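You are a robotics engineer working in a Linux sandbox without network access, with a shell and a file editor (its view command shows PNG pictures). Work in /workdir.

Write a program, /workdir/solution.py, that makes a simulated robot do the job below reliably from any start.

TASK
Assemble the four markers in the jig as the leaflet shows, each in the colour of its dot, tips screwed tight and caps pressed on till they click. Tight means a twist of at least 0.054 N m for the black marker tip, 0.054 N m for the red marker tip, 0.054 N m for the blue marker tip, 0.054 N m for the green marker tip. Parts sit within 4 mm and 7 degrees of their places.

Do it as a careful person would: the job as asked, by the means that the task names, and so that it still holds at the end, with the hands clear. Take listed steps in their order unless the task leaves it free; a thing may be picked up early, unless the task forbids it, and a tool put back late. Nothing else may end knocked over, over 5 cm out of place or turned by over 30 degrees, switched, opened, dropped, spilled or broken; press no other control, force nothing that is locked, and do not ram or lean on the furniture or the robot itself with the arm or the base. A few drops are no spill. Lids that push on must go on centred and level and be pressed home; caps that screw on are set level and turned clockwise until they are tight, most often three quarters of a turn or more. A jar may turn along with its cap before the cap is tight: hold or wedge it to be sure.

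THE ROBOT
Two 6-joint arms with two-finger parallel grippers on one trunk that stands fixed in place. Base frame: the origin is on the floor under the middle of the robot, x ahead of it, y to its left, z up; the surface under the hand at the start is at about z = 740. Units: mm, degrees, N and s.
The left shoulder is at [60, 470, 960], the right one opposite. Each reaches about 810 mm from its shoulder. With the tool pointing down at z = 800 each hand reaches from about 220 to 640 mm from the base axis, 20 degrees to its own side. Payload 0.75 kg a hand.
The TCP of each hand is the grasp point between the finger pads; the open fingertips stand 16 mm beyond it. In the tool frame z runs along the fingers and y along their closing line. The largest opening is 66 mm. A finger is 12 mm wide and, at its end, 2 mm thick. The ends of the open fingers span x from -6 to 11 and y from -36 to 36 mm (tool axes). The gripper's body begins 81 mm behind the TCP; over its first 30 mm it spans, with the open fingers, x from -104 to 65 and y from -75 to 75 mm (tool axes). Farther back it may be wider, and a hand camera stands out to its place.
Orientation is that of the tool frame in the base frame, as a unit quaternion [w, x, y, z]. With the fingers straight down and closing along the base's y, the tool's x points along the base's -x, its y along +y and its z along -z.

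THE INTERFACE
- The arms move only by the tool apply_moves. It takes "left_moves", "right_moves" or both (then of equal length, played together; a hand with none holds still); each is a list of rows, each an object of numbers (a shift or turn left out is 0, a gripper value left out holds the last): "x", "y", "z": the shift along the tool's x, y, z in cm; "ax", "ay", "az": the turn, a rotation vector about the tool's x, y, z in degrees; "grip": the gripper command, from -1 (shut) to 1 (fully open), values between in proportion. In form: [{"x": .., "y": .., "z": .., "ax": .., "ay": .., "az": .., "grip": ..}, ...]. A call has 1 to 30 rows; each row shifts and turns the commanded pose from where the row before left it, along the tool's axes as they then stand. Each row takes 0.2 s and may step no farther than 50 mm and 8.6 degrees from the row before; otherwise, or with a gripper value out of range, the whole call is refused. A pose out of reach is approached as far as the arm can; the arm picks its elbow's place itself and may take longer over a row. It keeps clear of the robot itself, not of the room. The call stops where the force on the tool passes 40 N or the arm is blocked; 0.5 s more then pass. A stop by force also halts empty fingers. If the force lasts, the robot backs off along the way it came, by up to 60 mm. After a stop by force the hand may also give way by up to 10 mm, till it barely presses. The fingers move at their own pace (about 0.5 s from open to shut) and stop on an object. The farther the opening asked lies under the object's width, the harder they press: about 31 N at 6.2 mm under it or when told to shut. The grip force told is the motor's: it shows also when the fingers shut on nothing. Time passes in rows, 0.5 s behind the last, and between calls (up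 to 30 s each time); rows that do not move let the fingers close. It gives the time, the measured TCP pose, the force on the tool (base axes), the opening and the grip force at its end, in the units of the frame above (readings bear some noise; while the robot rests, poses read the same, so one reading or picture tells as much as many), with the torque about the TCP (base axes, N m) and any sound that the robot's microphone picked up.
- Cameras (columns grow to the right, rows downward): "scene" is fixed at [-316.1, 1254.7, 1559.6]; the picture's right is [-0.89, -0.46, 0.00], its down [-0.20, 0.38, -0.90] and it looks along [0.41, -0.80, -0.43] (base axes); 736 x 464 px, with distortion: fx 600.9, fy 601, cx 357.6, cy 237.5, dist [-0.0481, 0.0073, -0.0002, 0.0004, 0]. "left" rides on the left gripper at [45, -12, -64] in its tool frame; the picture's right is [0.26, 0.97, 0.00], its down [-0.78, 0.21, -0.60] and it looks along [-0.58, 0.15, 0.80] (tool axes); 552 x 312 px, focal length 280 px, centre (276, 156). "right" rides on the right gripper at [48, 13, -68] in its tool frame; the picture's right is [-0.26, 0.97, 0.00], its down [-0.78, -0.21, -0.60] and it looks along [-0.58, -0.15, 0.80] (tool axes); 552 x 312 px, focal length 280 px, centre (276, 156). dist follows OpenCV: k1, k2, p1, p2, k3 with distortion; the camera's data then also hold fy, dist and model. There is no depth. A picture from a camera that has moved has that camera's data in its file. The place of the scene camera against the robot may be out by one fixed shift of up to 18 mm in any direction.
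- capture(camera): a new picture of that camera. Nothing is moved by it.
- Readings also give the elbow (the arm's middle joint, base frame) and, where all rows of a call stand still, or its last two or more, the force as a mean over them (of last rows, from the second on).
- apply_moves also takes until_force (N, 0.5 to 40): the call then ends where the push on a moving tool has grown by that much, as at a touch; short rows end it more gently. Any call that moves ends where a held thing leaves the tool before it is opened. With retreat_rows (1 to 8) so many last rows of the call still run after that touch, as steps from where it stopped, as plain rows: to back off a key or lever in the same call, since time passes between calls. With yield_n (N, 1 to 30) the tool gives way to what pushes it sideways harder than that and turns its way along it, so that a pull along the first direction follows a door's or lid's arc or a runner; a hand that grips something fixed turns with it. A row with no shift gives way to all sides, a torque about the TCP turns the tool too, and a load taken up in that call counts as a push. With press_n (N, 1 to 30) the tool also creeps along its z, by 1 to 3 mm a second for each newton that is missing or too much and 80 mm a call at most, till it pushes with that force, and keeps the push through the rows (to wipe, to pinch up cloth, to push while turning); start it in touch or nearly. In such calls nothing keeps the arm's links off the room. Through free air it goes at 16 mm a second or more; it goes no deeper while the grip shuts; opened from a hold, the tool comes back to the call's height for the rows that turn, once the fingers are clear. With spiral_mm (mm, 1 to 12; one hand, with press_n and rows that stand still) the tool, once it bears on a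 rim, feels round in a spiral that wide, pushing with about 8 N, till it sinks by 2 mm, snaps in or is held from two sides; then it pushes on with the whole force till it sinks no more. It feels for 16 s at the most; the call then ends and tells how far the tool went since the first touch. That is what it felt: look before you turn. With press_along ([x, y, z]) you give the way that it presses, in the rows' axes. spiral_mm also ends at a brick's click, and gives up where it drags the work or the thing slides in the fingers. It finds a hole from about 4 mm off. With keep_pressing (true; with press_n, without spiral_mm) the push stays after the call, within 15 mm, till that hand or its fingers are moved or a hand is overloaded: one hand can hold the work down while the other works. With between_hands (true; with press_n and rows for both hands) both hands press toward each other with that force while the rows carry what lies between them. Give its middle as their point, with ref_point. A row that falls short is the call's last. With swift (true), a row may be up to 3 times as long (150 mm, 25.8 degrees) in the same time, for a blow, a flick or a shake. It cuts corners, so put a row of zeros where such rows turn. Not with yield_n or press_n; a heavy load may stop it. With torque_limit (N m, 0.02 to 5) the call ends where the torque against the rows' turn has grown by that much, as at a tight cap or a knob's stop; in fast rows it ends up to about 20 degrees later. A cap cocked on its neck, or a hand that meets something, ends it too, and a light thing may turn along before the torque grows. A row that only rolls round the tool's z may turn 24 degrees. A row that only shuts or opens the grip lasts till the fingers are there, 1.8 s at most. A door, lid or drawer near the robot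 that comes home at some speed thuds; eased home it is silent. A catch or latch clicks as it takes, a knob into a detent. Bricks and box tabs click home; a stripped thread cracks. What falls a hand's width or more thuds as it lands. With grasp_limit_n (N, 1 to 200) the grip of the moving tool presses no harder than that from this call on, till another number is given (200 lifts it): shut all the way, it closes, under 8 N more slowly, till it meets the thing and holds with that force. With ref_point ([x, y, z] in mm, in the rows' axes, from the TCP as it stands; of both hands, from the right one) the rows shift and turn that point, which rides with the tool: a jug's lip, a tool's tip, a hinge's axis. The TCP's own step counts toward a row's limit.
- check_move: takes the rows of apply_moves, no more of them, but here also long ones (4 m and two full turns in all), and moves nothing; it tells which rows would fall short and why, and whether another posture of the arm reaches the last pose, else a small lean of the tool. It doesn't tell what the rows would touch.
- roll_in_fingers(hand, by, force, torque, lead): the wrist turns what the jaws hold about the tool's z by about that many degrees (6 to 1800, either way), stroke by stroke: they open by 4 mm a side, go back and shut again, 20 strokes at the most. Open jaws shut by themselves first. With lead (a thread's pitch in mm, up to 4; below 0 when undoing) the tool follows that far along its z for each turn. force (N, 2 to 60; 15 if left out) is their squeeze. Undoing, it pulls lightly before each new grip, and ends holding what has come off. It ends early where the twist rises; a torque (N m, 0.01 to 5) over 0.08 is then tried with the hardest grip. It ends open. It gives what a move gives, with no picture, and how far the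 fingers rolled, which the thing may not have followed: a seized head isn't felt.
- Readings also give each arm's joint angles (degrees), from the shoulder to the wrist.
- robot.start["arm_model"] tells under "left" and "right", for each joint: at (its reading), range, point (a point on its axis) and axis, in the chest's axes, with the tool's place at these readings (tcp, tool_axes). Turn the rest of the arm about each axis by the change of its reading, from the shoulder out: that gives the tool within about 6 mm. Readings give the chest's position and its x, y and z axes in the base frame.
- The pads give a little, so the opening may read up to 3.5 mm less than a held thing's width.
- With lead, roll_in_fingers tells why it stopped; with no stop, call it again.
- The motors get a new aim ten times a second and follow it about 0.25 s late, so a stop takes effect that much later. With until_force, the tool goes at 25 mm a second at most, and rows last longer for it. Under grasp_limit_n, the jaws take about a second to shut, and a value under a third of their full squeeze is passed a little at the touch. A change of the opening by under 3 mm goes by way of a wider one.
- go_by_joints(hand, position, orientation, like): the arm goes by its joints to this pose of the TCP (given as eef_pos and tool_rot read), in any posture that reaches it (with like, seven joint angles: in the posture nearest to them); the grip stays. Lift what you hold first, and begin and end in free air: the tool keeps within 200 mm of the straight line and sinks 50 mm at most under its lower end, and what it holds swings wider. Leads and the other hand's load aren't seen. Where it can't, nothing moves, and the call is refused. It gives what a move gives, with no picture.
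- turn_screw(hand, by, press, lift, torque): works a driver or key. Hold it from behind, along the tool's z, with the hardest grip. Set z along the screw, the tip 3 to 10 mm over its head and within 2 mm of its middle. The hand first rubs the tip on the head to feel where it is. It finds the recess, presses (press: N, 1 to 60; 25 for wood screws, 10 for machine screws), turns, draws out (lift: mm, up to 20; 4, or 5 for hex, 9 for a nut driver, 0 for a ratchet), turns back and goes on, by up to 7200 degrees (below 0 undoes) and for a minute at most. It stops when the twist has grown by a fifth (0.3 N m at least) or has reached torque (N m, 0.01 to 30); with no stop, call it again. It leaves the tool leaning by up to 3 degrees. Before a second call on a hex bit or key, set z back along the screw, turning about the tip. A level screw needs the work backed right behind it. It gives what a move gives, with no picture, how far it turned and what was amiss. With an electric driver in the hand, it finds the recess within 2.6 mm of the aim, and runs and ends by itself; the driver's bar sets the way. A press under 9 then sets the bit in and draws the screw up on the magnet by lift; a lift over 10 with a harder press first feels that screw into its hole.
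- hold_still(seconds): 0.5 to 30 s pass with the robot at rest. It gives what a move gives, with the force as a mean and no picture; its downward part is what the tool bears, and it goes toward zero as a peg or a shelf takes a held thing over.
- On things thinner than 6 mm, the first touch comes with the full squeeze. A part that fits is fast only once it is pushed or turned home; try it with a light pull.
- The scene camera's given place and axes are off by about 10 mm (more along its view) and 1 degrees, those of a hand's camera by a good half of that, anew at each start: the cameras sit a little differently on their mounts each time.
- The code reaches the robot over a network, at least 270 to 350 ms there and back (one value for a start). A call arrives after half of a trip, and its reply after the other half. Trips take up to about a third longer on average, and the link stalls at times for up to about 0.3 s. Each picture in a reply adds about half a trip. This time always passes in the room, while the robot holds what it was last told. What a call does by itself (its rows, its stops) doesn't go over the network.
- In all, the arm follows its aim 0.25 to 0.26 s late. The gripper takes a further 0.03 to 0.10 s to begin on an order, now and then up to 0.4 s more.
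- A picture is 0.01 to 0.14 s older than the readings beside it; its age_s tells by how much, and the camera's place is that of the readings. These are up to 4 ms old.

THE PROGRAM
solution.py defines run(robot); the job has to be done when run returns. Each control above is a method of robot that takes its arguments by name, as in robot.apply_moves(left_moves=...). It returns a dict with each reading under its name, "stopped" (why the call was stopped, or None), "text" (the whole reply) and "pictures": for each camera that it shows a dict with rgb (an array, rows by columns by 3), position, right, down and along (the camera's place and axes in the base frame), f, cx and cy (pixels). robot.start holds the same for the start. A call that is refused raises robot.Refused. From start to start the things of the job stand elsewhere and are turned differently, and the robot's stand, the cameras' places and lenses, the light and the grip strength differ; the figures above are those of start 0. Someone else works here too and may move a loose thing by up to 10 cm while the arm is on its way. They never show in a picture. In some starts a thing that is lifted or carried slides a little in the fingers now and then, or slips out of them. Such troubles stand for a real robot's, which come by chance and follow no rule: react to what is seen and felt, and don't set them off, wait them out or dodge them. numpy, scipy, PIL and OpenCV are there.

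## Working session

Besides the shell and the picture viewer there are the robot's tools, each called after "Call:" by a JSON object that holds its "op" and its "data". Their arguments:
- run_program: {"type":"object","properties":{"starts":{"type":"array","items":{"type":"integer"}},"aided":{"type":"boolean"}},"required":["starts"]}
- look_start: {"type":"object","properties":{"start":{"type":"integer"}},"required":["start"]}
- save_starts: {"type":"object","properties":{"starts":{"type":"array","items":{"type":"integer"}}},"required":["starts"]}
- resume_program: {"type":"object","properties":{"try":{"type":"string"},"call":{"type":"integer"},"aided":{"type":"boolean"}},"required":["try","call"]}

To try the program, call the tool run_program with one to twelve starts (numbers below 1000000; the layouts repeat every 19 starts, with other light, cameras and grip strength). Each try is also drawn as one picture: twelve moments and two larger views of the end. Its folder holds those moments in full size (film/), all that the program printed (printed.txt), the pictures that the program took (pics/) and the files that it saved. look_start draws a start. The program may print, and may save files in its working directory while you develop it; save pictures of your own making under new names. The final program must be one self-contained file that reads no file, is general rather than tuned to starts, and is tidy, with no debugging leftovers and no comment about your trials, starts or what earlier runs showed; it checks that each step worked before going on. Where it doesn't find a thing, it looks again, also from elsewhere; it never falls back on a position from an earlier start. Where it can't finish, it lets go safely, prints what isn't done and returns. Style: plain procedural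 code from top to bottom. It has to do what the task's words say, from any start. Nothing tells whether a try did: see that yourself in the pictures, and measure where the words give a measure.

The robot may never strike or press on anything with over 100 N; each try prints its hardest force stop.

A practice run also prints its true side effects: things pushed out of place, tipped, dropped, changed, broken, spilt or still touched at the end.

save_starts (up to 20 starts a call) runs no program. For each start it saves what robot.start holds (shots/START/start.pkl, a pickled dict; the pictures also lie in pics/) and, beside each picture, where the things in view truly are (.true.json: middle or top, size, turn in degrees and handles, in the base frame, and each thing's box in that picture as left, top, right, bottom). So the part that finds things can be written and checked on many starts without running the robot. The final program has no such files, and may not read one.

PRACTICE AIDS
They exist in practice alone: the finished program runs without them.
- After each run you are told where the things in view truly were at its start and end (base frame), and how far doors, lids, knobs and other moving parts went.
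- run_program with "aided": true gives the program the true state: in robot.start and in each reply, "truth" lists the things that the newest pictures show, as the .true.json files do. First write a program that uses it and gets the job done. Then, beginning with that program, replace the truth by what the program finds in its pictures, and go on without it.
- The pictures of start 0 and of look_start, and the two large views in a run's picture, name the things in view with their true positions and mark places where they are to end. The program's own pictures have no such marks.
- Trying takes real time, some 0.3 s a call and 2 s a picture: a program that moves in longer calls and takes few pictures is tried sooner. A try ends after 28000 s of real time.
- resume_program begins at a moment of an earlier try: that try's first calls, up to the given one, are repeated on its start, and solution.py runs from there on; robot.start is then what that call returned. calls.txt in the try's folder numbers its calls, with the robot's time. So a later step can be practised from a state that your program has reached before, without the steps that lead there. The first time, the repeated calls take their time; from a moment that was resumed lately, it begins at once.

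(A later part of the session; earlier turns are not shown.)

```bash
cd /workdir && cat src/c_vis.py src/e_look.py
```

```text
# ---------------------------------------------------------------- pictures

def camera_pose(picture):
    axes = np.array([picture["right"], picture["down"], picture["along"]]).T
    return np.array(picture["position"], float), Rotation.from_matrix(axes).as_matrix()


def on_the_hand(view):
    """The view with its camera's place given in the tool frame."""
    arm = ARMS[view["hand"]]
    p, R = arm["mount"]
    return dict(view, p=p + arm["calibration"][:3], R=turn(*arm["calibration"][3:6]) @ R)


def place_camera(view):
    """Work out where the camera truly was and which pixels its fingers hide."""
    local = on_the_hand(view)
    p, R = view["tool"] = true_pose(view["hand"], view["q"])
    view["p"], view["R"] = p + R @ local["p"], R @ local["R"]
    free = np.ones(view["rgb"].shape[:2], np.float32)
    for side in (-1, 1):
        corners = (np.vstack([*FINGER_EDGES, FINGER_ROOT]) + [0, view["opening"] / 2, 0]) * [1, side, 1]
        cv2.fillConvexPoly(free, cv2.convexHull(project(local, corners).round().astype(np.int32)), 0)
    view["free"] = cv2.erode(free, np.ones((7, 7)), borderType=cv2.BORDER_CONSTANT, borderValue=0)


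def make_view(hand, picture):
    mount_p, mount_R = ARMS[hand]["mount"]
    p, R = camera_pose(picture)
    R = R @ mount_R.T
    rgb = np.asarray(picture["rgb"], np.float32)
    view = dict(hand=hand, q=inverse(hand, p - R @ mount_p, R), opening=opening(hand), f=picture["f"],
                centre=np.array([picture["cx"], picture["cy"]]) - 0.5, rgb=cv2.GaussianBlur(rgb, (0, 0), 0.7),
                light=cv2.GaussianBlur(((rgb / 255 + 0.055) / 1.055) ** 2.4, (0, 0), 0.7))
    place_camera(view)
    return view


def table_colour(views):
    """The colour that the bare table has in these pictures of one camera."""
    spots = table_grid(20, TABLE, (280, 600), (-480, 480))
    seen = np.vstack([sample(v["rgb"], project(v, spots))[sample(v["free"], project(v, spots)) > 0.9] for v in views])
    return np.median(seen[seen[:, 1] > np.median(seen[:, 1])], axis=0)


def sort_colours(view):
    """Rate each pixel for every paint from 0 to 1, judged against the table's colour."""
    level = (view["rgb"] + 8) / (ARMS[view["hand"]]["table"] + 8)
    red, blue = np.log(level[..., 0] / level[..., 1]), np.log(level[..., 2] / level[..., 1])
    bright = level.max(axis=2)
    warm = red + 0.5 * blue
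    dull = np.minimum(0.24 - abs(warm - 0.02), 0.36 - blue) / 0.1
    like = dict(red=(warm - 0.22) / 0.2, green=(-warm - 0.14) / 0.2, blue=np.minimum(blue - 0.23, 0.5 - warm) / 0.17,
                black=np.minimum((0.52 - bright) / 0.17, dull),
                plain=np.minimum.reduce([(blue - 0.015) / 0.035, dull, (bright - 0.25) / 0.15]),
                wood=np.minimum.reduce([(red - blue - 0.2) / 0.1, dull, (bright - 0.35) / 0.15]),
                table=np.minimum((0.07 - np.hypot(red, blue)) / 0.03, (bright - 0.4) / 0.2))
    view["like"] = {name: np.clip(value, 0, 1).astype(np.float32) for name, value in like.items()}


def project(view, points):
    local = (points - view["p"]) @ view["R"]
    return local[..., :2] / np.maximum(local[..., 2:], 1) * view["f"] + view["centre"]


def sample(image, pixels):
    flat = np.clip(pixels, -5, 5000).reshape(-1, 2).astype(np.float32)
    grid = np.resize(flat, (len(flat) // 1024 + 1, 1024, 2))
    values = cv2.remap(image, grid, None, cv2.INTER_LINEAR, borderMode=cv2.BORDER_REPLICATE)
    return values.reshape(-1, *image.shape[2:])[:len(flat)].reshape(pixels.shape[:-1] + image.shape[2:])


def table_grid(step, z, x_range=(200, 820), y_range=(-720, 720)):
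    x, y = np.meshgrid(np.arange(*x_range, step), np.arange(*y_range, step))
    return np.c_[x.ravel(), y.ravel(), np.full(x.size, z)]


# ---------------------------------------------------------------- finding things

def rate(views, kind, colour, feet, axis=UP):
    """How well a body with its foot at each of these places agrees with the views, 0 to 1."""
    ink, clear, plain = PROBES[kind]
    probes = np.vstack([ink, *clear] + ([plain] if plain else []))
    total, weights = np.zeros(len(feet)), np.zeros(len(feet))
    for view in views:
        across = np.cross(axis, unit(view["p"] - feet - axis * ink[0][2]))
        axes = np.stack(np.broadcast_arrays(unit(across), np.cross(unit(across), axis), axis), axis=1)
        pixels = project(view, feet[:, None] + probes @ axes)
        like = sample(view["like"][colour], pixels)
        score = like[:, :len(ink)].mean(axis=1) ** 2
        score *= (1 - 0.8 * like[:, len(ink):len(ink) + 12].reshape(-1, 4, 3).mean(axis=2)).prod(axis=1)
        if plain:
            score *= 0.2 + 0.8 * sample(view["like"]["plain"], pixels[:, -len(plain):]).mean(axis=1)
        weight = (sample(view["free"], pixels).mean(axis=1) > 0.9) * (0.1 + np.linalg.norm(across, axis=1))
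        total += weight * score
        weights += weight
    return total / (weights + 0.05 * min(len(views), 6))


def best_places(views, kind, colour, feet, axis=UP, count=1):
    """The best of these places for a body, as (rating, foot), no two of them close together."""
    middles = feet + axis * PROBES[kind][0][0][2]
    inked = np.zeros(len(feet), bool)
    for view in views:
        pixels = project(view, middles + PROBES[kind][0][0][1] * unit(np.cross(np.cross(axis, view["p"] - middles), axis)))
        inked |= sample(view["like"][colour] * view["free"], pixels) > 0.5
    feet = np.vstack([feet[:1], feet[inked]])
    ratings = rate(views, kind, colour, feet, axis)
    found = []
    for _ in range(count):
        found.append((ratings.max(), feet[ratings.argmax()]))
        ratings = ratings * (np.linalg.norm(feet - found[-1][1], axis=1) > 20)
    return found


def new_thing(kind, colour, foot, R=np.eye(3)):
    return dict(kind=kind, colour=colour, o=np.array(foot, float), R=R)


def bodies_of(thing):
    """The round bodies that make up a thing."""
    if thing["kind"] != "jig":
        return [thing]
    return [new_thing(kind, colour, thing["o"] + thing["R"] @ [(i - 1.5) * SOCKET_PITCH, y, 0], thing["R"])
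            for kind, y in (("socket", 0), ("dot", DOT_OFFSET)) for i, colour in enumerate(COLOURS)]


def share(views, paint, points):
    """How much each point shows this paint, as a mean over the views that see it."""
    total, weights = 0, 1e-3
    for view in views:
        pixels = project(view, points)
        free = sample(view["free"], pixels)
        total, weights = total + free * sample(view["like"][paint], pixels), weights + free
    return total / weights


def find_jig(views):
    """The jig, from its row of dots and its grey plate; None if it does not show."""
    turns = np.array([turn(0, 0, yaw) for yaw in np.arange(0, 360, 1.0)])
    dots = np.array([[(i - 1.5) * SOCKET_PITCH, DOT_OFFSET, 0] for i in range(4)])
    plate = np.array([(x, y, 16) for x in (-140, -75, 0, 75, 140) for y in (-36, 0, 36)])
    best, jig = 0.15, None
    for dot, colour in list(zip(dots, COLOURS))[1:]:
        for _, foot in best_places(views, "dot", colour, table_grid(3, TABLE), count=3):
            middles = foot - turns @ dot
            rating = np.mean([rate(views, "dot", c, middles + turns @ d) for d, c in zip(dots, COLOURS)], axis=0)
            rating *= share(views, "plain", middles[:, None] + plate @ turns.transpose(0, 2, 1)).mean(axis=1) ** 2
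            if rating.max() > best:
                best, jig = rating.max(), new_thing("jig", None, middles[rating.argmax()], turns[rating.argmax()])
    return jig


# ---------------------------------------------------------------- measuring by edges

def paints_seen(view, bodies, pixels):
    """Cast a ray through each pixel: the paint that it meets first, and on which body."""
    rays = np.c_[(pixels - view["centre"]) / view["f"], np.ones(len(pixels))] @ view["R"].T
    nearest, paint, owner = np.full(len(rays), np.inf), np.full(len(rays), AIR), np.full(len(rays), -1)
    for index, body in enumerate(bodies):
        eye, d = (view["p"] - body["o"]) @ body["R"], rays @ body["R"] + 1e-9
        dd, de, ee = (d[:, :2] ** 2).sum(axis=1), d[:, :2] @ eye[:2], eye[:2] @ eye[:2]
        profile = PROFILE[body["kind"]]
        for (z0, r0, surface), (z1, r1, _) in zip(profile, profile[1:]):
            if z0 == z1:
                t = (z0 - eye[2]) / d[:, 2]
                squared = dd * t * t + 2 * de * t + ee
                hits = [(t, (squared - r0 ** 2) * (squared - r1 ** 2) <= 0)]
            else:
                slope = (r1 - r0) / (z1 - z0)
                r = r0 + slope * (eye[2] - z0)
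                a, b = dd - (slope * d[:, 2]) ** 2, de - r * slope * d[:, 2]
                root = np.sqrt(np.maximum(b * b - a * (ee - r * r), 0))
                hits = [(t, (root > 0) & (abs(eye[2] + t * d[:, 2] - (z0 + z1) / 2) <= abs(z1 - z0) / 2))
                        for t in ((-b - root) / a, (-b + root) / a)]
            for t, hit in hits:
                hit &= (t > 0) & (t < nearest)
                nearest[hit], paint[hit], owner[hit] = t[hit], surface, index
    return paint, owner


def outline(view, body):
    """Points on a body's rings and flanks, each with the way that the line runs there."""
    eye = (view["p"] - body["o"]) @ body["R"]
    profile = PROFILE[body["kind"]]
    points, ways = [], []
    for (z0, r0, _), (z1, r1, _) in zip(profile, profile[1:]):
        a = np.linspace(0, 2 * np.pi, int(13 * r0 ** 0.5), endpoint=False)
        points.append(np.c_[r0 * np.cos(a), r0 * np.sin(a), z0 + 0 * a])
        ways.append(np.c_[-np.sin(a), np.cos(a), 0 * a])
        grazing = (r0 + (r1 - r0) / max(z1 - z0, 1) * (eye[2] - z0)) / (np.hypot(*eye[:2]) + 1e-9)
        if z1 > z0 + 2 and abs(grazing) < 1:
            for a in np.arctan2(eye[1], eye[0]) + np.array([-1, 1]) * np.arccos(grazing):
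                ends = [np.array([r * np.cos(a), r * np.sin(a), z]) for z, r in ((z0, r0), (z1, r1))]
                points.append(np.linspace(*ends, int((z1 - z0) / 2) + 3)[1:-1])
                ways.append(np.tile(unit(ends[1] - ends[0]), (len(points[-1]), 1)))
    return np.vstack(points) @ body["R"].T + body["o"], np.vstack(ways) @ body["R"].T


def pixel_gradient(view, points, normals):
    """How many pixels each point moves along its normal for a mm along each axis."""
    local = (points - view["p"]) @ view["R"]
    along = -(normals * local[:, :2]).sum(axis=1) / local[:, 2]
    return (np.c_[normals, along] * view["f"] / local[:, 2:]) @ view["R"].T


def nearest_step(view, pixels, normals, reach, rise):
    """Along each normal, the offset of the likeliest edge and its weight; rise rates the step."""
    t = np.arange(-reach - 2, reach + 2.01, 0.5)
    lines = pixels[:, None] + t[:, None] * normals[:, None]
    light = sample(view["light"], lines)
    steep = np.linalg.norm(light[:, 6:-2] - light[:, 2:-6], axis=2)
    level, tone = rise(lines), np.log(sample(view["rgb"], lines) + 30)
    contrast = np.clip(np.linalg.norm(tone[:, 7:-1] - tone[:, 1:-7], axis=2) / 0.25, 0, 0.35)
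    rating = np.clip(level[:, 8:] - level[:, :-8], contrast, 1) * sample(view["free"], lines[:, 4:-4])
    before, here, after = steep[:, :-2], steep[:, 1:-1], steep[:, 2:]
    rating, t = rating[:, 1:-1] * ((here >= before) & (here > after)), t[5:-5]
    best = np.arange(len(pixels)), np.argmax(rating * here ** 0.25 * np.exp(-0.5 * (t / reach) ** 2), axis=1)
    nudge = np.clip(0.5 * (before - after)[best] / ((before - 2 * here + after)[best] - 1e-9), -1, 1)
    return t[best[1]] + 0.5 * nudge, np.where(rating[best] > 0.25, rating[best], 0)


def measure_edges(view, thing, others, reach):
    """Where a thing's visible edges lie in a view: points, gradients, offsets and weights."""
    own = bodies_of(thing)
    bodies = own + [body for other in others for body in bodies_of(other)]
    points, ways = (np.vstack(column) for column in zip(*[outline(view, body) for body in own]))
    pixels = project(view, points)
    normals = unit(project(view, points + 0.1 * ways) - pixels)[:, ::-1] * [1, -1]
    shown = sample(view["free"], pixels) > 0.9
    points, pixels, normals = points[shown], pixels[shown], normals[shown]
    beside = np.vstack([pixels + step * normals for step in (-2, -0.2, 0.2, 2)])
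    paint, owner = (seen.reshape(4, -1) for seen in paints_seen(view, bodies, beside))
    clean = (paint[0] == paint[1]) & (paint[1] != paint[2]) & (paint[2] == paint[3])
    clean &= ((owner[1:3] >= 0) & (owner[1:3] < len(own))).any(axis=0)
    points, pixels, normals, paint, owner = points[clean], pixels[clean], normals[clean], paint[1:3, clean], owner[1:3, clean]
    colour = np.array([body["colour"] for body in bodies])[owner]

    def rise(lines):
        shade = np.array([0, 0, 2, 0, -2])[paint]
        brightness = np.log(sample(view["rgb"], lines).mean(axis=2) + 8) / 0.3
        level = np.sign(shade[1] - shade[0])[:, None] * brightness
        bare = (paint == AIR).any(axis=0) & (thing["kind"] != "jig")
        level[bare] = np.sign(shade[1] - shade[0])[bare, None] * sample(view["like"]["plain"], lines[bare])
        level[(paint == INK).any(axis=0)] = 0
        for name in COLOURS:
            inked = ((paint == INK) & (colour == name)).astype(float)
            like = sample(view["like"][name], lines) / 0.4 if name != "black" else -brightness
            level += (inked[1] - inked[0])[:, None] * like
        return level

    return (points, pixel_gradient(view, points, normals), *nearest_step(view, pixels, normals, reach, rise))


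def motion_gradient(points, gradient, pivot):
    """Gradient for a shift (mm) and a turn (degrees) about the pivot."""
    return np.c_[gradient, np.radians(np.cross(points - pivot, gradient))]


def robust_step(J, offsets, weights, scale, spread, strayed):
    """Least squares that shrugs off outliers and is drawn back by how far it has strayed."""
    step = np.zeros(J.shape[1])
    pull = (4 * scale / np.maximum(spread, 1e-3)) ** 2
    for _ in range(6):
        w = weights / (1 + ((offsets - J @ step) / scale) ** 2) ** 1.5
        step = np.linalg.solve(J.T @ (w[:, None] * J) + np.diag(pull), J.T @ (w * offsets) - pull * strayed)
    return step


def shift_thing(thing, step, pivot):
    thing["o"] = pivot + step[:3] + turn(*step[3:]) @ (thing["o"] - pivot)
    thing["R"] = turn(*step[3:]) @ thing["R"]


def point_on(thing, height):
    return thing["o"] + height * thing["R"][:, 2]


def middle_of(part):
    return point_on(part, LENGTH[part["kind"]] / 2)


def refine(views, thing, others, spread, reaches):
    """A copy of the thing moved onto its edges, and the share of its outline that fits there."""
    thing, strayed = dict(thing), np.zeros(6)
    for reach in reaches:
        pivot = point_on(thing, GRIP.get(thing["kind"], 0))
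        pixels = max(2, round(reach * views[-1]["f"] / np.linalg.norm(pivot - views[-1]["p"])))
        edges = [measure_edges(view, thing, others, pixels) for view in views]
        points, gradient, offsets, weights = (np.concatenate(column) for column in zip(*edges))
        J = motion_gradient(points, gradient, pivot)
        step = robust_step(J, offsets, weights, pixels / 3, np.array(spread), strayed)
        shift_thing(thing, step, pivot)
        strayed += step
    return thing, np.sum((weights > 0) & (abs(offsets - J @ step) < 1.2)) / (len(points) + 8 * len(views))


# ---------------------------------------------------------------- calibration

def finger_lines(local):
    """Points on the fingers' edges, their pixels and the normals that lead off the fingers."""
    points, normals = [], []
    for side in (-1, 1):
        for ends, count in zip((FINGER_EDGES + [0, local["opening"] / 2, 0]) * [1, side, 1], (25, 8, 25)):
            points.append(ends[0] + np.linspace(0.12, 0.9, count)[:, None] * (ends[1] - ends[0]))
            way = unit(np.diff(project(local, ends), axis=0)[0])
            normals.append(np.tile(side * way[::-1] * [-1, 1], (count, 1)))
    return np.vstack(points), project(local, np.vstack(points)), np.vstack(normals)


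def finger_view(views):
    """One picture of a hand's fingers with the room washed out, and a first fit of the mount."""
    arm = ARMS[views[0]["hand"]]
    view = dict(views[0], **{key: np.percentile([v[key] for v in views], 75, axis=0).astype(np.float32)
                             for key in ("rgb", "light")})
    view["room"] = np.clip((view["rgb"].mean(axis=2) / arm["table"].mean() - 0.25) / 0.3, 0, 1)
    for blur in (20, 10, 4):
        room = cv2.GaussianBlur(view["room"], (0, 0), blur)

        def misfit(shift):
            _, pixels, normals = finger_lines(dict(view, p=arm["mount"][0] + shift, R=arm["mount"][1]))
            return (sample(room, pixels - blur * normals) - sample(room, pixels + blur * normals)).sum()

        first = arm["calibration"][:3] + np.vstack([np.zeros(3), 3 * np.eye(3)])
        arm["calibration"][:3] = minimize(misfit, first[0], method="Nelder-Mead",
                                          options=dict(initial_simplex=first, xatol=0.1, fatol=0.1)).x
    return view


def adjust_all(views, finger_views, things, measure, scale):
    """One step that moves the arms' calibration and the things to fit all views."""
    columns = {"left": 0, "right": 15}
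    blocks = []
    for view in finger_views:
        local = on_the_hand(view)
        points, pixels, normals = finger_lines(local)
        local["free"] = np.ones_like(view["room"])
        offsets, weights = nearest_step(local, pixels, normals, 6, lambda lines: 2 * sample(view["room"], lines))
        J = np.zeros((len(points), 30 + 6 * len(things)))
        J[:, columns[view["hand"]]:][:, :6] = -motion_gradient(points, pixel_gradient(local, points, normals), local["p"])
        blocks.append((J, offsets, weights))
    for view in views:
        calibration = ARMS[view["hand"]]["calibration"]
        effect = np.zeros((6, 15))
        for k in range(15):
            calibration[k] += 0.01
            p, R = true_pose(view["hand"], view["q"])
            local = on_the_hand(view)
            effect[:3, k] = (p + R @ local["p"] - view["p"]) / 0.01
            effect[3:, k] = Rotation.from_matrix(R @ local["R"] @ view["R"].T).as_rotvec(degrees=True) / 0.01
            calibration[k] -= 0.01
        for index, thing in enumerate(things):
            points, gradient, offsets, weights = measure(view, thing)
            J = np.zeros((len(points), 30 + 6 * len(things)))
            J[:, columns[view["hand"]]:][:, :15] = -motion_gradient(points, gradient, view["p"]) @ effect
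            J[:, 30 + 6 * index:][:, :6] = motion_gradient(points, gradient, thing["o"])
            blocks.append((J, offsets, weights))
    J, offsets, weights = (np.concatenate(column) for column in zip(*blocks))
    spread = np.r_[CALIBRATION_SPREAD, CALIBRATION_SPREAD, np.tile([300, 300, 0, 0, 0, 20], len(things))]
    strayed = np.r_[ARMS["left"]["calibration"], ARMS["right"]["calibration"], np.zeros(6 * len(things))]
    step = robust_step(J, offsets, weights, scale, spread * max(1, scale / 1.5), strayed)
    for hand, first in columns.items():
        ARMS[hand]["calibration"] += step[first:first + 15]
    for thing, motion in zip(things, step[30:].reshape(-1, 6)):
        shift_thing(thing, motion, thing["o"])
    for view in views:
        place_camera(view)


def resting_height(kind):
    return TABLE + RACK_FLOOR * (kind == "core")


def calibrate_roughly(views, finger_views):
    """Tie the views together by the coloured parts and dots that each shows on its own."""
    marks = []
    for kind in PARTS + ("dot",):
        for colour in COLOURS[1:]:
            found = [(view, *best_places([view], kind, colour, table_grid(4, resting_height(kind)))[0]) for view in views]
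            found = [(view, rating, foot) for view, rating, foot in found if rating > 0.45]
            if len(found) > 1:
                feet = np.array([foot for _, _, foot in found])
                support = np.exp(-np.linalg.norm(feet[:, None] - feet, axis=2) / 30) @ [rating ** 2 for _, rating, _ in found]
                mark = new_thing(kind, colour, feet[support.argmax()] + UP * PROBES[kind][0][0][2])
                mark["pixels"] = {id(view): (project(view, foot + UP * PROBES[kind][0][0][2]), rating) for view, rating, foot in found}
                marks.append(mark)

    def measure(view, mark):
        pixel, rating = mark["pixels"].get(id(view), (project(view, mark["o"]), 0))
        points = np.array([mark["o"]] * 2)
        return points, pixel_gradient(view, points, np.eye(2)), pixel - project(view, mark["o"]), np.full(2, 10 * rating)

    for scale in (30, 20, 12, 8, 5, 3, 2):
        adjust_all(views, finger_views, marks, measure, scale)


def calibrate_finely(views, finger_views):
    things = list(THINGS.values())
    for reach in (5, 4, 3, 2):
        def measure(view, thing):
            return measure_edges(view, thing, neighbours(thing), reach)

        adjust_all(views, finger_views, things, measure, reach / 3)


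def neighbours(thing):
    """The things near enough to hide some of this one."""
    return [other for other in THINGS.values() if (other["kind"], other["colour"]) != (thing["kind"], thing["colour"])
            and not other.get("lost") and np.linalg.norm(other["o"] - thing["o"]) < (220 if "jig" in (thing["kind"], other["kind"]) else 130)]


# ---------------------------------------------------------------- looking around

def look(hand):
    view = ARMS[hand]["view"] = make_view(hand, NOW["robot"].capture(camera=hand)["pictures"][hand])
    if "table" in ARMS[hand]:
        sort_colours(view)
    return view


def survey_views(hand):
    """Views from poses that are given for the left hand and mirrored for the right one."""
    park(other_hand(hand))
    set_jaws(hand, 66)
    views = []
    for x, y, z, heading, tilt in SURVEY_POSES:
        travel(hand, np.array([x, y * SIDE[hand], z], float), tool_axes(heading * SIDE[hand], tilt))
        views.append(look(hand))
    return views


def find_leaflet(views):
    """Points on the leaflet, which leans back from a straight foot line beyond the bare table."""
    grid = table_grid(5, TABLE, (400, 1000), (-600, 600))
    plain, bare = (share(views, paint, grid).reshape(240, 120).astype(np.float32) for paint in ("plain", "table"))
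    feet = table_grid(6, TABLE, (520, 800), (-300, 300))
    along = np.linspace(-200, 200, 11)
    probes = [(plain, [(x, y, 0) for x in (7, 14) for y in along]),
              (1 - bare, [(x, y, 0) for x in (60, 120) for y in along[2:-2]]),
              (bare, [(-8, y, 0) for y in along] + [(0, y, 0) for y in (-235, -222, 222, 235)])]
    best, foot, R = 0, None, None
    for axes in (turn(0, 0, yaw) for yaw in range(-30, 31, 2)):
        rating = np.prod([sample(image, ((feet[:, None] + points @ axes.T)[..., :2] - [400, -600]) / 5).mean(axis=1)
                          for image, points in probes], axis=0)
        if rating.max() >= best:
            best, foot, R = rating.max(), feet[rating.argmax()], axes
    return foot + table_grid(12, 0, (0, 320), (-216, 217)) @ (R @ turn(0, -60, 0)).T


def find_racks(views):
    grid = table_grid(6, TABLE + RACK_TOP, (230, 800), (-660, 660))
    return grid[share(views, "wood", grid) > 0.5]


def find_bare_table(views):
    """Spots near the middle that have bare table all around."""
    spots = table_grid(15, TABLE, (260, 600), (-400, 401))
    around = spots[:, None] + table_grid(20, 0, (-20, 21), (-20, 21))
    return spots[share(views, "table", around).min(axis=1) > 0.4]


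def survey():
    """Look over the table with both hands, calibrate them on what they see and find everything."""
    views, finger_views = [], []
    for hand, arm in ARMS.items():
        own = survey_views(hand)
        arm["table"] = table_colour(own)
        finger_views.append(finger_view(own))
        for view in own:
            place_camera(view)
            sort_colours(view)
        views += own
    calibrate_roughly(views, finger_views)
    THINGS["jig", None] = find_jig(views)
    for kind in PARTS:
        for colour in COLOURS:
            rating, foot = best_places(views, kind, colour, table_grid(3, resting_height(kind)))[0]
            THINGS[kind, colour] = dict(new_thing(kind, colour, foot), lost=rating < 0.25, fitted=False, fast=False, turned=0)
    calibrate_finely(views, finger_views)
    NOW.update(leaflet=find_leaflet(views), racks=find_racks(views), bare=find_bare_table(views))


def wake(robot):
    NOW.update(robot=robot, reading=robot.start, heard="", leaflet=np.zeros((0, 3)))
    THINGS.clear()
    for hand, arm in ARMS.items():
        p, R = read_pose(hand)
        camera_p, camera_R = camera_pose(robot.start["pictures"][hand])
        arm.clear()
        arm.update(shoulder=np.array(robot.start["chest position"]) + [60, 470 * SIDE[hand], 0],
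                   mount=((camera_p - p) @ R, R.T @ camera_R), calibration=np.zeros(15), held=None)
        arm["aim"] = forward(hand, aim_for(hand, joints(hand)))
```

```bash
cd /workdir && ls runs | tail -8; d=$(ls -d runs/021_start28); grep -n "" $d/out.txt | awk -F: '$1>=1' | sed -n '/ 3[0-9][0-9] /,$p' | cut -c1-190 | head -120
```

```text
019_start7
020_start28
021_start10
021_start23
021_start28
021_start3
021_start30
021_start31
211: 300  587.6   stroke True [-0.0 -0.0 -9.8] twist -0.00965 F [-7.7 6.5 14.7] off [-1.1 0.5 0.3] w 19.9 32.7
212: 302  592.0   sight blue-tip True q0.66 [499.0 20.0 837.0] d [-0.6 0.4 0.0] T [500, 23] z836 y-150 t0 rel 324/330 barrel y21 z756
213: 302  592.0   settle True 0 [0.1 0.6 -2.1]
214: 306  601.5   stroke True [-0.0 -0.0 -9.9] twist 0.0351 F [-9.1 7.2 12.7] off [-0.1 1.4 -2.9] w 19.9 32.9
215: 308  605.8   sight blue-tip True q0.69 [498.9 19.7 836.6] d [-0.1 -0.3 0.2] T [500, 22] z836 y98 t0 rel 433/440 barrel y18 z756
216: 311  611.7   settle True 3 [0.2 -0.4 1.7]
217: 315  620.2   stroke True [-0.0 -0.0 -9.8] twist -0.045 F [-7.6 6.4 12.6] off [-1.4 1.4 -0.1] w 20.1 32.8
218: 317  624.5   sight blue-tip True q0.69 [499.0 19.4 836.2] d [0.1 -0.2 0.1] T [500, 22] z836 y-13 t0 rel 542/550 barrel y16 z756
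219: 317  624.5   settle True 0 [0.3 0.8 -0.0]
220: 321  634.0   stroke True [-0.0 -0.0 -9.8] twist -0.0473 F [-7.2 6.7 12.6] off [-1.2 0.9 -1.3] w 20.1 32.8
221: 323  638.2   sight blue-tip True q0.65 [499.2 19.8 835.6] d [0.2 0.4 -0.1] T [500, 22] z835 y-121 t0 rel 648/660 barrel y14 z756
222: 323  638.2   settle True 0 [-0.9 -0.6 1.0]
223: 327  647.2   stroke True [-0.0 -0.0 -9.8] twist -0.041 F [-7.5 6.3 12.9] off [-1.3 0.8 -0.6] w 19.9 32.8
224: 329  651.4   sight blue-tip True q0.71 [497.1 19.0 835.7] d [-2.1 -0.8 0.5] T [500, 22] z835 y127 t0 rel 757/770 barrel y11 z756
225: 333  658.5   settle True 4 [-0.5 -0.4 -0.7]
226: 337  667.4   stroke True [-0.0 -0.0 -9.9] twist -0.0843 F [-7.3 6.8 12.8] off [0.2 2.3 -2.6] w 20.1 32.9
227: 339  671.6   sight blue-tip True q0.67 [497.3 19.2 835.1] d [0.2 0.2 -0.0] T [500, 22] z834 y16 t0 rel 866/880 barrel y9 z756
228: 339  671.6   settle True 0 [0.3 0.2 0.3]
229: 341  673.3 !! stopped in row 18 (left hand): the held thing left the tool; the commanded pose is now the measured one {}
230: 342  680.2   stroke False [1.4 1.4 -11.2] twist 0.00556 F [11.8 -8.6 2.7] off [6.9 28.5 -41.7] w 0 24.9
231: 343  682.7 ADVANCE blue-tip
232: 343  682.7  screw blue-tip
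233: 343  682.7  plan_strokes blue-tip -> (left 25 (9.14 -101))
234: 346  690.7   sight blue-tip True q0.91 [498.2 19.2 835.1] d [0.8 -0.0 -0.0] T [501, 22] z834 y-53 t0 rel 900/880 barrel y-26 z756
235: 349  696.3   settle False 3 [0.7 -0.3 8.8]
236: 350  698.9 ADVANCE blue-tip
237: 350  698.9  screw blue-tip
238: 350  698.9  plan_strokes blue-tip -> (left 25 (9.19 -101))
239: 353  702.4   sight blue-tip True q0.88 [498.3 19.2 835.1] d [0.1 0.0 -0.0] T [501, 22] z834 y-53 t0 rel 900/880 barrel y-26 z756
240: 354  704.6   settle True 1 [0.3 0.0 1.2]
241: 355  706.8   settle True 1 [-0.3 -1.1 0.2]
242: 356  706.8   sight blue-tip True q0.70 [498.5 19.6 835.0] d [0.2 0.4 -0.0] T [501, 22] z834 y-53 t0 rel 900/880 barrel y-26 z756
243: 357  708.9   settle True 1 [-1.0 0.1 -2.2]
244: 357  708.9   settle True 0 [-1.0 0.1 -2.2]
245: 361  716.9   stroke True [1.9 1.9 -15.0] twist -0.0431 F [-10.6 0.3 14.1] off [2.8 8.8 -7.8] w 19.9 33.4
246: 363  721.2   sight blue-tip True q0.69 [497.8 19.0 834.9] d [-0.6 -0.6 -0.0] T [500, 22] z834 y-120 t0 rel 900/990 barrel y-93 z756
247: 364  723.4   settle True 1 [-0.1 -0.2 1.7]
248: 367  729.1 !! stopped in row 1 (left hand): the held thing left the tool; the commanded pose is now the measured one {}
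249: 368  731.3   stroke False [0.0 0.0 -0.0] twist 0.0232 F [-9.5 5.7 0.4] off [5.8 17.2 -16.0] w 0.2 0.1
250: 369  734.0 ADVANCE blue-tip
251: 369  734.0  screw blue-tip
252: 369  734.0  plan_strokes blue-tip -> (left 25 (9.16 -101))
253: 372  741.6   sight blue-tip True q0.87 [497.8 20.0 835.0] d [-0.1 1.0 0.1] T [500, 23] z834 y-166 t0 rel 900/990 barrel y-139 z756
254: 374  745.5   settle False 2 [1.2 -1.8 16.8]
255: 375  748.0 ADVANCE blue-tip
256: 375  748.0  screw blue-tip
257: 375  748.0  plan_strokes blue-tip -> (left 25 (9.21 -101))
258: 378  751.6   sight blue-tip True q0.90 [498.2 19.8 835.1] d [0.4 -0.2 0.0] T [500, 23] z834 y-166 t0 rel 900/990 barrel y-139 z756
259: 380  755.4   settle True 2 [0.9 0.1 2.5]
260: 381  757.6   settle True 1 [1.0 -1.1 1.2]
261: 382  757.6   sight blue-tip True q0.71 [498.0 20.1 834.9] d [-0.1 0.4 -0.2] T [500, 23] z834 y-166 t0 rel 900/990 barrel y-139 z756
262: 383  759.8   settle True 1 [-0.5 -0.7 -1.8]
263: 383  759.8   settle True 0 [-0.5 -0.7 -1.8]
264: 385  761.1 !! stopped in row 18 (left hand): the held thing left the tool; the commanded pose is now the measured one {}
265: 386  767.6   stroke False [1.5 1.4 -11.4] twist 0.0182 F [9.8 -6.8 -0.1] off [7.9 27.9 -38.0] w 0 25.4
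266: 387  770.0 ADVANCE blue-tip
267: 387  770.0  screw blue-tip
268: 387  770.0  plan_strokes blue-tip -> (left 25 (9.24 -101))
269: 390  777.8   sight blue-tip True q0.91 [498.3 19.1 835.0] d [0.3 -1.0 0.1] T [501, 22] z834 y153 t0 rel 900/990 barrel y180 z756
270: 392  781.8   settle False 2 [-0.2 -1.2 9.9]
271: 393  784.4 ADVANCE blue-tip
272: 393  784.4  screw blue-tip
273: 393  784.4  plan_strokes blue-tip -> (left 25 (9.2 -101))
274: 396  788.0   sight blue-tip True q0.87 [498.4 19.3 834.9] d [0.1 0.1 -0.1] T [501, 22] z834 y153 t0 rel 900/990 barrel y180 z756
275: 397  790.4   settle True 1 [0.9 -0.6 3.7]
276: 400  795.8   settle True 3 [0.7 -0.6 2.0]
277: 401  795.8   sight blue-tip True q0.70 [498.7 19.6 835.1] d [0.2 0.3 0.2] T [501, 22] z834 y153 t0 rel 900/990 barrel y180 z756
278: 401  795.8   settle True 0 [0.5 -0.9 1.8]
279: 401  795.8   settle True 0 [0.5 -0.9 1.8]
280: 405  804.4   stroke True [1.9 1.8 -14.8] twist 0.0428 F [-11.0 1.6 13.8] off [3.0 9.5 -8.6] w 19.7 32.8
281: 407  808.6   sight blue-tip True q0.68 [498.1 19.7 835.0] d [-0.6 0.2 -0.0] T [500, 22] z834 y89 t0 rel 900/1100 barrel y116 z756
282: 407  808.6   settle True 0 [0.9 -0.2 1.5]
283: 411  817.2   stroke True [1.9 1.8 -14.9] twist 0.0415 F [-10.9 1.5 14.2] off [3.9 10.2 -8.8] w 19.4 33.1
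284: 413  821.5   sight blue-tip True q0.65 [498.3 20.3 834.8] d [0.2 0.6 -0.2] T [500, 23] z834 y50 t0 rel 901/1210 barrel y78 z756
285: 414  824.5 ADVANCE green-tip
286: 414  824.5  plan_move green-tip -> (right <h45 t10> <h45 t10> green-tip)
287: 418  836.1   sight green-tip True q0.89 [366.1 -137.6 739.9] d [0.4 0.9 -0.1] T [368, -135] z740 y85 t0 
288: 419  838.2   settle True 1 [-0.6 -0.8 0.2]
289: 420  840.4   settle True 1 [0.6 -0.6 0.7]
290: 421  840.4   sight green-tip True q0.69 [366.1 -137.7 739.8] d [0.0 -0.1 -0.0] T [368, -135] z740 y85 t0 
291: 421  840.4   settle True 0 [0.6 -0.6 0.8]
292: 423  844.7  pick right green-tip <h45 t10> -> True
293: 423  844.7  insert right green-tip <h45 t10>
294: 425  848.8   held green-tip True q0.64 [4.9 -0.1 23.8] d [-0.3 -0.1 -0.7] dpitch 0.2 mid [470.2 -24.7 909.6] T [471, -21] z883 y85 t2
295: 425  848.8   sight green-barrel True q0.75 [497.4 -55.8 756.7] d [-0.3 0.3 0.0] T [500, -52] z756 y2 t0 
296: 427  851.7   held green-tip True q0.63 [5.1 0.1 22.1] d [0.1 0.1 -1.7] dpitch 7.6 mid [494.1 -57.6 888.4] T [498, -51] z861 y86 t1
297: 429  856.2   settle False 2 [-19.6 -18.3 8.0]
298: 431  858.2   held green-tip True q0.65 [4.8 0.0 22.9] d [-0.3 -0.0 0.8] dpitch -4.7 mid [479.1 -73.1 886.4] T [479, -70] z855 y86 t13
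299: 435  865.4   settle True 4 [0.2 0.2 -1.7]
300: 436  867.6   touch [0.1 -0.3 1.2] F [-10.0 -9.2 -2.1]
301: 436  867.6  enter right green-tip <h45 t10> -> True
302: 437  869.5   touch [0.7 0.7 2.2] F [0.3 0.8 1.4]
303: 440  873.1   sight green-tip True q0.79 [497.2 -56.3 838.9] d [-0.2 -0.5 -0.1] T [499, -52] z838 y86 t0 rel 0/0 barrel y1 z756
304: 440  873.1 ADVANCE green-tip
305: 440  873.1  screw green-tip
306: 440  873.1  plan_strokes green-tip -> (right 15 (108 -21.6))
307: 443  878.7   sight green-tip True q0.80 [496.8 -56.6 838.9] d [-0.5 -0.3 -0.0] T [499, -52] z838 y86 t0 rel 0/0 barrel y1 z756
308: 444  880.8   settle True 1 [-0.4 -1.5 -2.0]
309: 445  883.0   settle True 1 [0.2 -0.2 1.8]
310: 446  883.0   sight green-tip True q0.74 [496.5 -55.9 838.1] d [-0.2 0.7 -0.8] T [499, -52] z838 y86 t0 rel 0/0 barrel y1 z756
311: 449  888.4   settle True 3 [-0.4 -0.2 -0.8]
312: 449  888.4   settle True 0 [-0.4 -0.2 -0.8]
313: 453  896.9   stroke True [-0.0 -0.0 -9.8] twist -0.052 F [-6.6 -7.7 11.3] off [-1.9 -0.6 -1.8] w 20.1 32.8
314: 455  901.8   sight green-tip True q0.70 [498.1 -55.6 837.3] d [1.5 0.3 -0.2] T [500, -52] z837 y-42 t0 rel 124/130 barrel y-3 z756
315: 456  903.9   settle True 1 [0.5 0.7 1.7]
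316: 460  912.3   stroke True [-0.0 -0.0 -9.8] twist 0.023 F [-9.0 -10.3 13.9] off [-0.9 -0.5 -0.3] w 20.1 32.6
317: 462  917.2   sight green-tip True q0.73 [497.5 -56.4 837.0] d [-0.6 -0.8 0.3] T [500, -53] z837 y-172 t0 rel 251/260 barrel y-6 z756
318: 463  919.3   settle True 1 [0.5 -0.1 -2.0]
319: 467  927.8   stroke True [-0.0 -0.0 -9.9] twist -0.013 F [-7.5 -7.5 11.2] off [-2.5 0.7 -3.2] w 19.9 32.9
320: 469  932.6   sight green-tip True q0.65 [497.8 -55.9 836.2] d [0.3 0.5 -0.3] T [500, -53] z836 y56 t0 rel 381/390 barrel y-8 z756
321: 469  932.6   settle True 0 [-0.8 -0.4 -1.3]
322: 473  941.6   stroke True [-0.0 -0.0 -10.0] twist -0.0409 F [-8.0 -7.8 11.6] off [-2.1 0.1 -2.7] w 20.1 33.2
323: 475  946.4   sight green-tip True q0.71 [497.9 -55.7 835.4] d [0.0 0.1 -0.2] T [500, -52] z836 y-72 t0 rel 507/520 barrel y-10 z756
324: 475  946.4   settle True 0 [0.4 -0.3 2.3]
325: 479  955.4   stroke True [-0.0 -0.0 -9.9] twist 0.00744 F [-1.1 -1.3 15.3] off [-0.3 -0.3 0.6] w 20.1 32.9
326: 481  960.2   sight green-tip True q0.67 [497.3 -55.9 834.9] d [-0.6 -0.1 0.0] T [500, -53] z835 y158 t0 rel 634/650 barrel y-13 z756
327: 483  964.1   settle True 2 [0.4 0.4 1.0]
328: 487  972.6   stroke True [-0.0 -0.0 -9.8] twist -0.0393 F [-7.7 -8.1 12.1] off [-1.8 -0.2 -1.0] w 19.9 32.6
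329: 489  977.5   sight green-tip True q0.71 [497.5 -55.4 834.3] d [0.2 0.5 0.0] T [500, -52] z835 y26 t0 rel 761/780 barrel y-18 z756
330: 491  981.7   settle True 2 [0.5 -0.4 1.5]
```

```bash
cd /workdir && for s in 3 10 23 30 31; do echo == $s; grep -E "plan_strokes|  stroke|rel " runs/021_start$s/out.txt | awk '/plan_strokes/{print; next} /stroke/{s=$0; next} /rel/{ if (s!="" && s !~ /\[-0.0 -0.0/) {sub(/.*rel/,"rel"); print s, $0}; s=""}' | cut -c1-170; done
```

```text
== 3
 266  524.5  plan_strokes blue-tip -> (right 10 (124 -26.2))
 314  639.9   stroke True [-1.4 1.2 -10.6] twist 0.214 F [-5.5 -12.5 14.2] off [-5.9 4.2 -1.9] w 20.1 23.6 rel y-125 z756
 320  655.1   stroke True [-1.4 1.3 -10.8] twist 0.176 F [-5.5 -11.3 11.9] off [-5.2 3.3 -3.5] w 19.8 24 rel y85 z756
 346  709.3  plan_strokes red-tip -> (left 0 (108 -202))
 377  782.1   stroke True [1.4 1.3 -10.8] twist 0.11 F [2.4 -8.4 11.9] off [7.6 4.3 -4.5] w 15.1 24 rel y60 z756
 400  829.3  plan_strokes green-tip -> (right 0 (198 -112))
 431  899.0   stroke True [-1.3 1.3 -10.4] twist 0.211 F [15.4 11.9 9.8] off [-6.1 10.4 -4.9] w 9.9 23.1 rel y59 z756
 469  983.3  plan_strokes black-tip -> (left 0 (113 -197))
 498 1050.0   stroke True [1.3 1.4 -10.9] twist 0.278 F [9.4 -15.6 7.4] off [8.7 3.4 -4.3] w 10 24.3 rel y179 z756
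== 10
 338  719.5  plan_strokes green-tip -> (right 50 (63.6 18.6))
 490  977.4   stroke True [-1.6 2.1 -14.8] twist 0.0941 F [-4.8 -16.4 19.4] off [-7.7 2.3 -2.6] w 20.1 33 rel y109 z756
 496  988.0   stroke True [-1.7 2.1 -14.9] twist 0.121 F [-4.5 -14.6 19.9] off [-7.6 2.0 -1.9] w 20.1 33.1 rel y77 z756
 502  998.7   stroke True [-1.7 2.1 -14.9] twist 0.189 F [-1.2 -14.7 19.5] off [-7.0 0.9 -3.0] w 20.1 33.2 rel y50 z756
 508 1009.3   stroke True [-1.6 2.1 -14.8] twist 0.0718 F [-2.3 -15.8 20.1] off [-6.8 1.2 -1.6] w 20.1 32.8 rel y21 z756
 516 1023.3   stroke True [-1.6 2.1 -14.8] twist 0.121 F [-3.4 -16.3 20.1] off [-7.8 1.0 -3.8] w 19.7 32.8 rel y-10 z756
 545 1079.5  plan_strokes blue-tip -> (right 45 (91.7 -8.29))
 615 1231.5   stroke True [-1.8 2.0 -14.9] twist 0.466 F [-3.8 -15.5 18.0] off [-8.5 6.0 -2.4] w 20.1 33.1 rel y-24 z756
 621 1245.2   stroke True [-1.8 2.0 -15.0] twist 0.333 F [-2.2 -16.3 17.6] off [-8.0 4.4 -4.7] w 19.7 33.3 rel y-87 z756
 627 1258.6   stroke True [-1.7 2.0 -14.7] twist 0.448 F [-2.8 -14.3 17.6] off [-7.1 4.2 -2.2] w 20.1 32.7 rel y-172 z756
 649 1302.2  plan_strokes red-tip -> (right 15 (105 -14.5))
 710 1438.1   stroke True [-1.8 1.8 -14.6] twist 0.202 F [-4.8 -14.8 15.6] off [-8.9 4.5 -6.1] w 19.7 32.4 rel y84 z756
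 716 1451.9   stroke True [-1.9 1.9 -14.8] twist 0.14 F [-4.6 -14.1 15.8] off [-7.4 4.1 -5.0] w 19.7 33 rel y-7 z756
 723 1467.7   stroke True [-1.9 1.8 -14.8] twist 0.14 F [-4.8 -15.4 17.5] off [-8.0 4.5 -4.3] w 20.1 32.9 rel y-115 z756
 744 1510.3  plan_strokes black-tip -> (right 0 (205 -105))
 777 1586.3  plan_strokes black-tip -> (right 0 (205 -105))
 776 1583.6   stroke False [-1.6 1.3 -11.4] twist 0.0242 F [-1.1 -2.4 1.0] off [9.7 -11.1 -7.5] w 0 25.3 rel y-140 z756
 784 1604.3  plan_strokes black-tip -> (right 0 (205 -105))
 797 1627.8   stroke True [-2.0 1.7 -14.7] twist 0.307 F [16.1 11.9 13.9] off [-6.2 10.3 -6.6] w 11.6 32.6 rel y100 z756
== 23
 231  455.2  plan_strokes black-tip -> (right 45 (97.6 -12.4))
 304  603.3   stroke True [-1.8 2.0 -14.9] twist 0.427 F [-0.7 -14.5 18.8] off [-4.5 2.9 -3.0] w 20 33.2 rel y-111 z756
 310  616.4   stroke True [-1.8 1.9 -14.8] twist 0.476 F [-0.2 -13.8 17.0] off [-3.4 2.0 -3.9] w 19.7 32.8 rel y157 z756
 319  634.5   stroke True [-1.8 1.9 -14.8] twist 0.393 F [-2.4 -13.9 18.7] off [-4.5 3.0 -1.8] w 20 32.9 rel y68 z756
 345  684.9  plan_strokes red-tip -> (left 25 (12.3 -97.7))
 414  828.8   stroke True [1.8 2.0 -15.0] twist 0.237 F [-12.8 1.8 17.1] off [2.7 8.8 -6.1] w 19.7 33.4 rel y164 z756
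 420  841.4   stroke True [1.8 1.9 -14.9] twist 0.275 F [-10.9 0.6 16.9] off [1.9 6.8 -3.1] w 19.7 33.1 rel y75 z756
 426  854.5   stroke True [1.8 1.9 -14.9] twist 0.298 F [-11.3 -1.3 15.9] off [1.9 6.6 -5.4] w 19.7 33.1 rel y15 z756
 450  897.5  plan_strokes blue-tip -> (left 0 (116 -194))
 481  965.5   stroke True [1.7 2.0 -14.8] twist 0.272 F [7.4 -14.3 13.7] off [8.1 6.6 -5.9] w 14.3 32.9 rel y108 z756
 503 1009.6  plan_strokes green-tip -> (left 0 (120 -190))
 534 1077.4   stroke True [1.5 2.2 -14.9] twist 0.246 F [2.4 -7.9 14.6] off [4.0 6.9 -5.1] w 18.4 33.1 rel y80 z756
== 30
 318  633.3  plan_strokes red-tip -> (left 40 (-3.3 -88.3))
 403  802.0   stroke True [1.5 1.6 -12.0] twist 0.191 F [-11.1 1.9 17.1] off [1.9 5.0 -1.4] w 20 26.7 rel y146 z756
 409  813.7   stroke True [1.5 1.6 -12.1] twist 0.201 F [-11.4 1.0 15.8] off [1.9 6.4 -3.5] w 20 26.9 rel y80 z756
 415  826.0   stroke True [1.5 1.6 -12.2] twist 0.0675 F [-11.0 1.1 15.7] off [1.5 5.7 -3.6] w 19.8 27 rel y25 z756
 452  907.0  plan_strokes black-tip -> (left 30 (17.4 -92.6))
 519 1044.1   stroke True [1.3 1.7 -12.1] twist 0.0393 F [-12.1 0.5 13.8] off [1.6 6.6 -5.8] w 19.8 26.8 rel y89 z756
 525 1057.2   stroke True [1.3 1.7 -12.2] twist 0.0576 F [-10.7 1.0 13.1] off [2.2 6.7 -6.3] w 19.6 27.2 rel y27 z756
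 533 1073.5   stroke True [1.3 1.7 -12.2] twist 0.108 F [-11.3 0.6 14.9] off [2.2 6.9 -3.5] w 19.6 27 rel y-61 z756
 556 1120.7  plan_strokes blue-tip -> (right 25 (95.2 -14.8))
 622 1259.0   stroke True [-1.4 1.6 -12.0] twist 0.17 F [-4.8 -13.3 13.8] off [-5.9 4.5 -4.7] w 20.2 26.7 rel y167 z756
 629 1273.7   stroke True [-1.4 1.7 -12.2] twist 0.164 F [-4.3 -12.5 14.3] off [-5.1 3.7 -3.5] w 20 27.1 rel y67 z756
 635 1286.9   stroke True [-1.4 1.6 -12.0] twist 0.174 F [-4.7 -13.7 12.9] off [-6.6 4.2 -6.2] w 19.6 26.7 rel y-22 z756
 658 1328.5  plan_strokes green-tip -> (right 0 (190 -120))
 688 1396.8  plan_strokes green-tip -> (right 0 (190 -120))
 687 1394.4   stroke False [-1.0 1.4 -9.3] twist -0.0433 F [-3.2 -2.3 0.7] off [8.1 -13.8 -8.0] w 0 20.7 rel y20 z756
 695 1414.8  plan_strokes green-tip -> (right 0 (190 -120))
 707 1435.4   stroke True [-1.2 1.7 -11.9] twist 0.113 F [-1.5 -10.4 11.1] off [-2.5 3.9 -9.3] w 19.8 26.5 rel y-157 z756
== 31
 282  558.2  plan_strokes red-tip -> (left 20 (10.2 -110))
 347  701.9   stroke True [2.0 1.7 -14.4] twist 0.205 F [-13.0 5.3 15.1] off [3.0 7.2 -6.5] w 19.8 32.1 rel y-102 z756
 355  719.3   stroke True [2.0 1.7 -14.6] twist 0.215 F [-13.9 4.2 16.4] off [2.5 7.0 -6.0] w 19.8 32.5 rel y170 z756
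 363  737.4   stroke True [2.0 1.7 -14.4] twist 0.211 F [-14.3 4.5 14.7] off [2.6 7.4 -5.9] w 20.1 32 rel y82 z756
 391  796.1  plan_strokes black-tip -> (left 0 (110 -200))
 422  869.7  plan_strokes black-tip -> (left 0 (110 -200))
 421  867.3   stroke False [1.2 1.2 -9.7] twist 0.0276 F [2.5 -4.8 -2.6] off [2.0 -9.0 -3.7] w 0 21.6 rel y121 z756
 428  884.7  plan_strokes black-tip -> (left 0 (110 -200))
 443  910.8   stroke True [1.8 1.8 -14.2] twist 0.0714 F [11.9 -20.7 18.8] off [7.1 4.1 -5.0] w 17.5 31.6 rel y-131 z756
 470  967.0  plan_strokes blue-tip -> (right 0 (200 -110))
 501 1037.1   stroke True [-1.8 1.8 -14.2] twist 0.259 F [11.2 1.5 11.9] off [-3.0 6.8 -6.1] w 16.7 31.6 rel y157 z756
 523 1081.4  plan_strokes green-tip -> (right 0 (194 -116))
 557 1157.4  plan_strokes green-tip -> (right 0 (194 -116))
 556 1154.8   stroke False [-1.3 1.5 -11.2] twist -0.00994 F [4.5 0.5 -0.4] off [11.0 -10.6 -5.5] w 0 24.8 rel y31 z756
 575 1194.0  plan_strokes green-tip -> (right 0 (194 -116))
 574 1191.4   stroke False [-1.3 1.6 -11.3] twist 0.0501 F [-6.6 -6.9 1.2] off [-7.7 -6.0 -7.3] w 0 25.2 rel y1 z756
 591 1225.9  plan_strokes green-tip -> (right 0 (194 -116))
 590 1223.5   stroke False [-1.3 1.5 -11.2] twist -0.0379 F [6.4 1.8 -3.8] off [6.5 3.7 -2.4] w 0 24.8 rel y-60 z756
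 606 1256.7  plan_strokes green-tip -> (right 0 (194 -116))
 605 1254.0   stroke False [-1.3 1.5 -11.2] twist -0.0719 F [6.5 2.3 -0.1] off [11.8 -9.3 -6.7] w 0 25 rel y-140 z756
 623 1290.7   stroke True [-1.6 2.0 -14.5] twist 0.248 F [11.8 1.0 13.2] off [-2.8 4.8 -6.4] w 19.4 32.2 rel y25 z756
```

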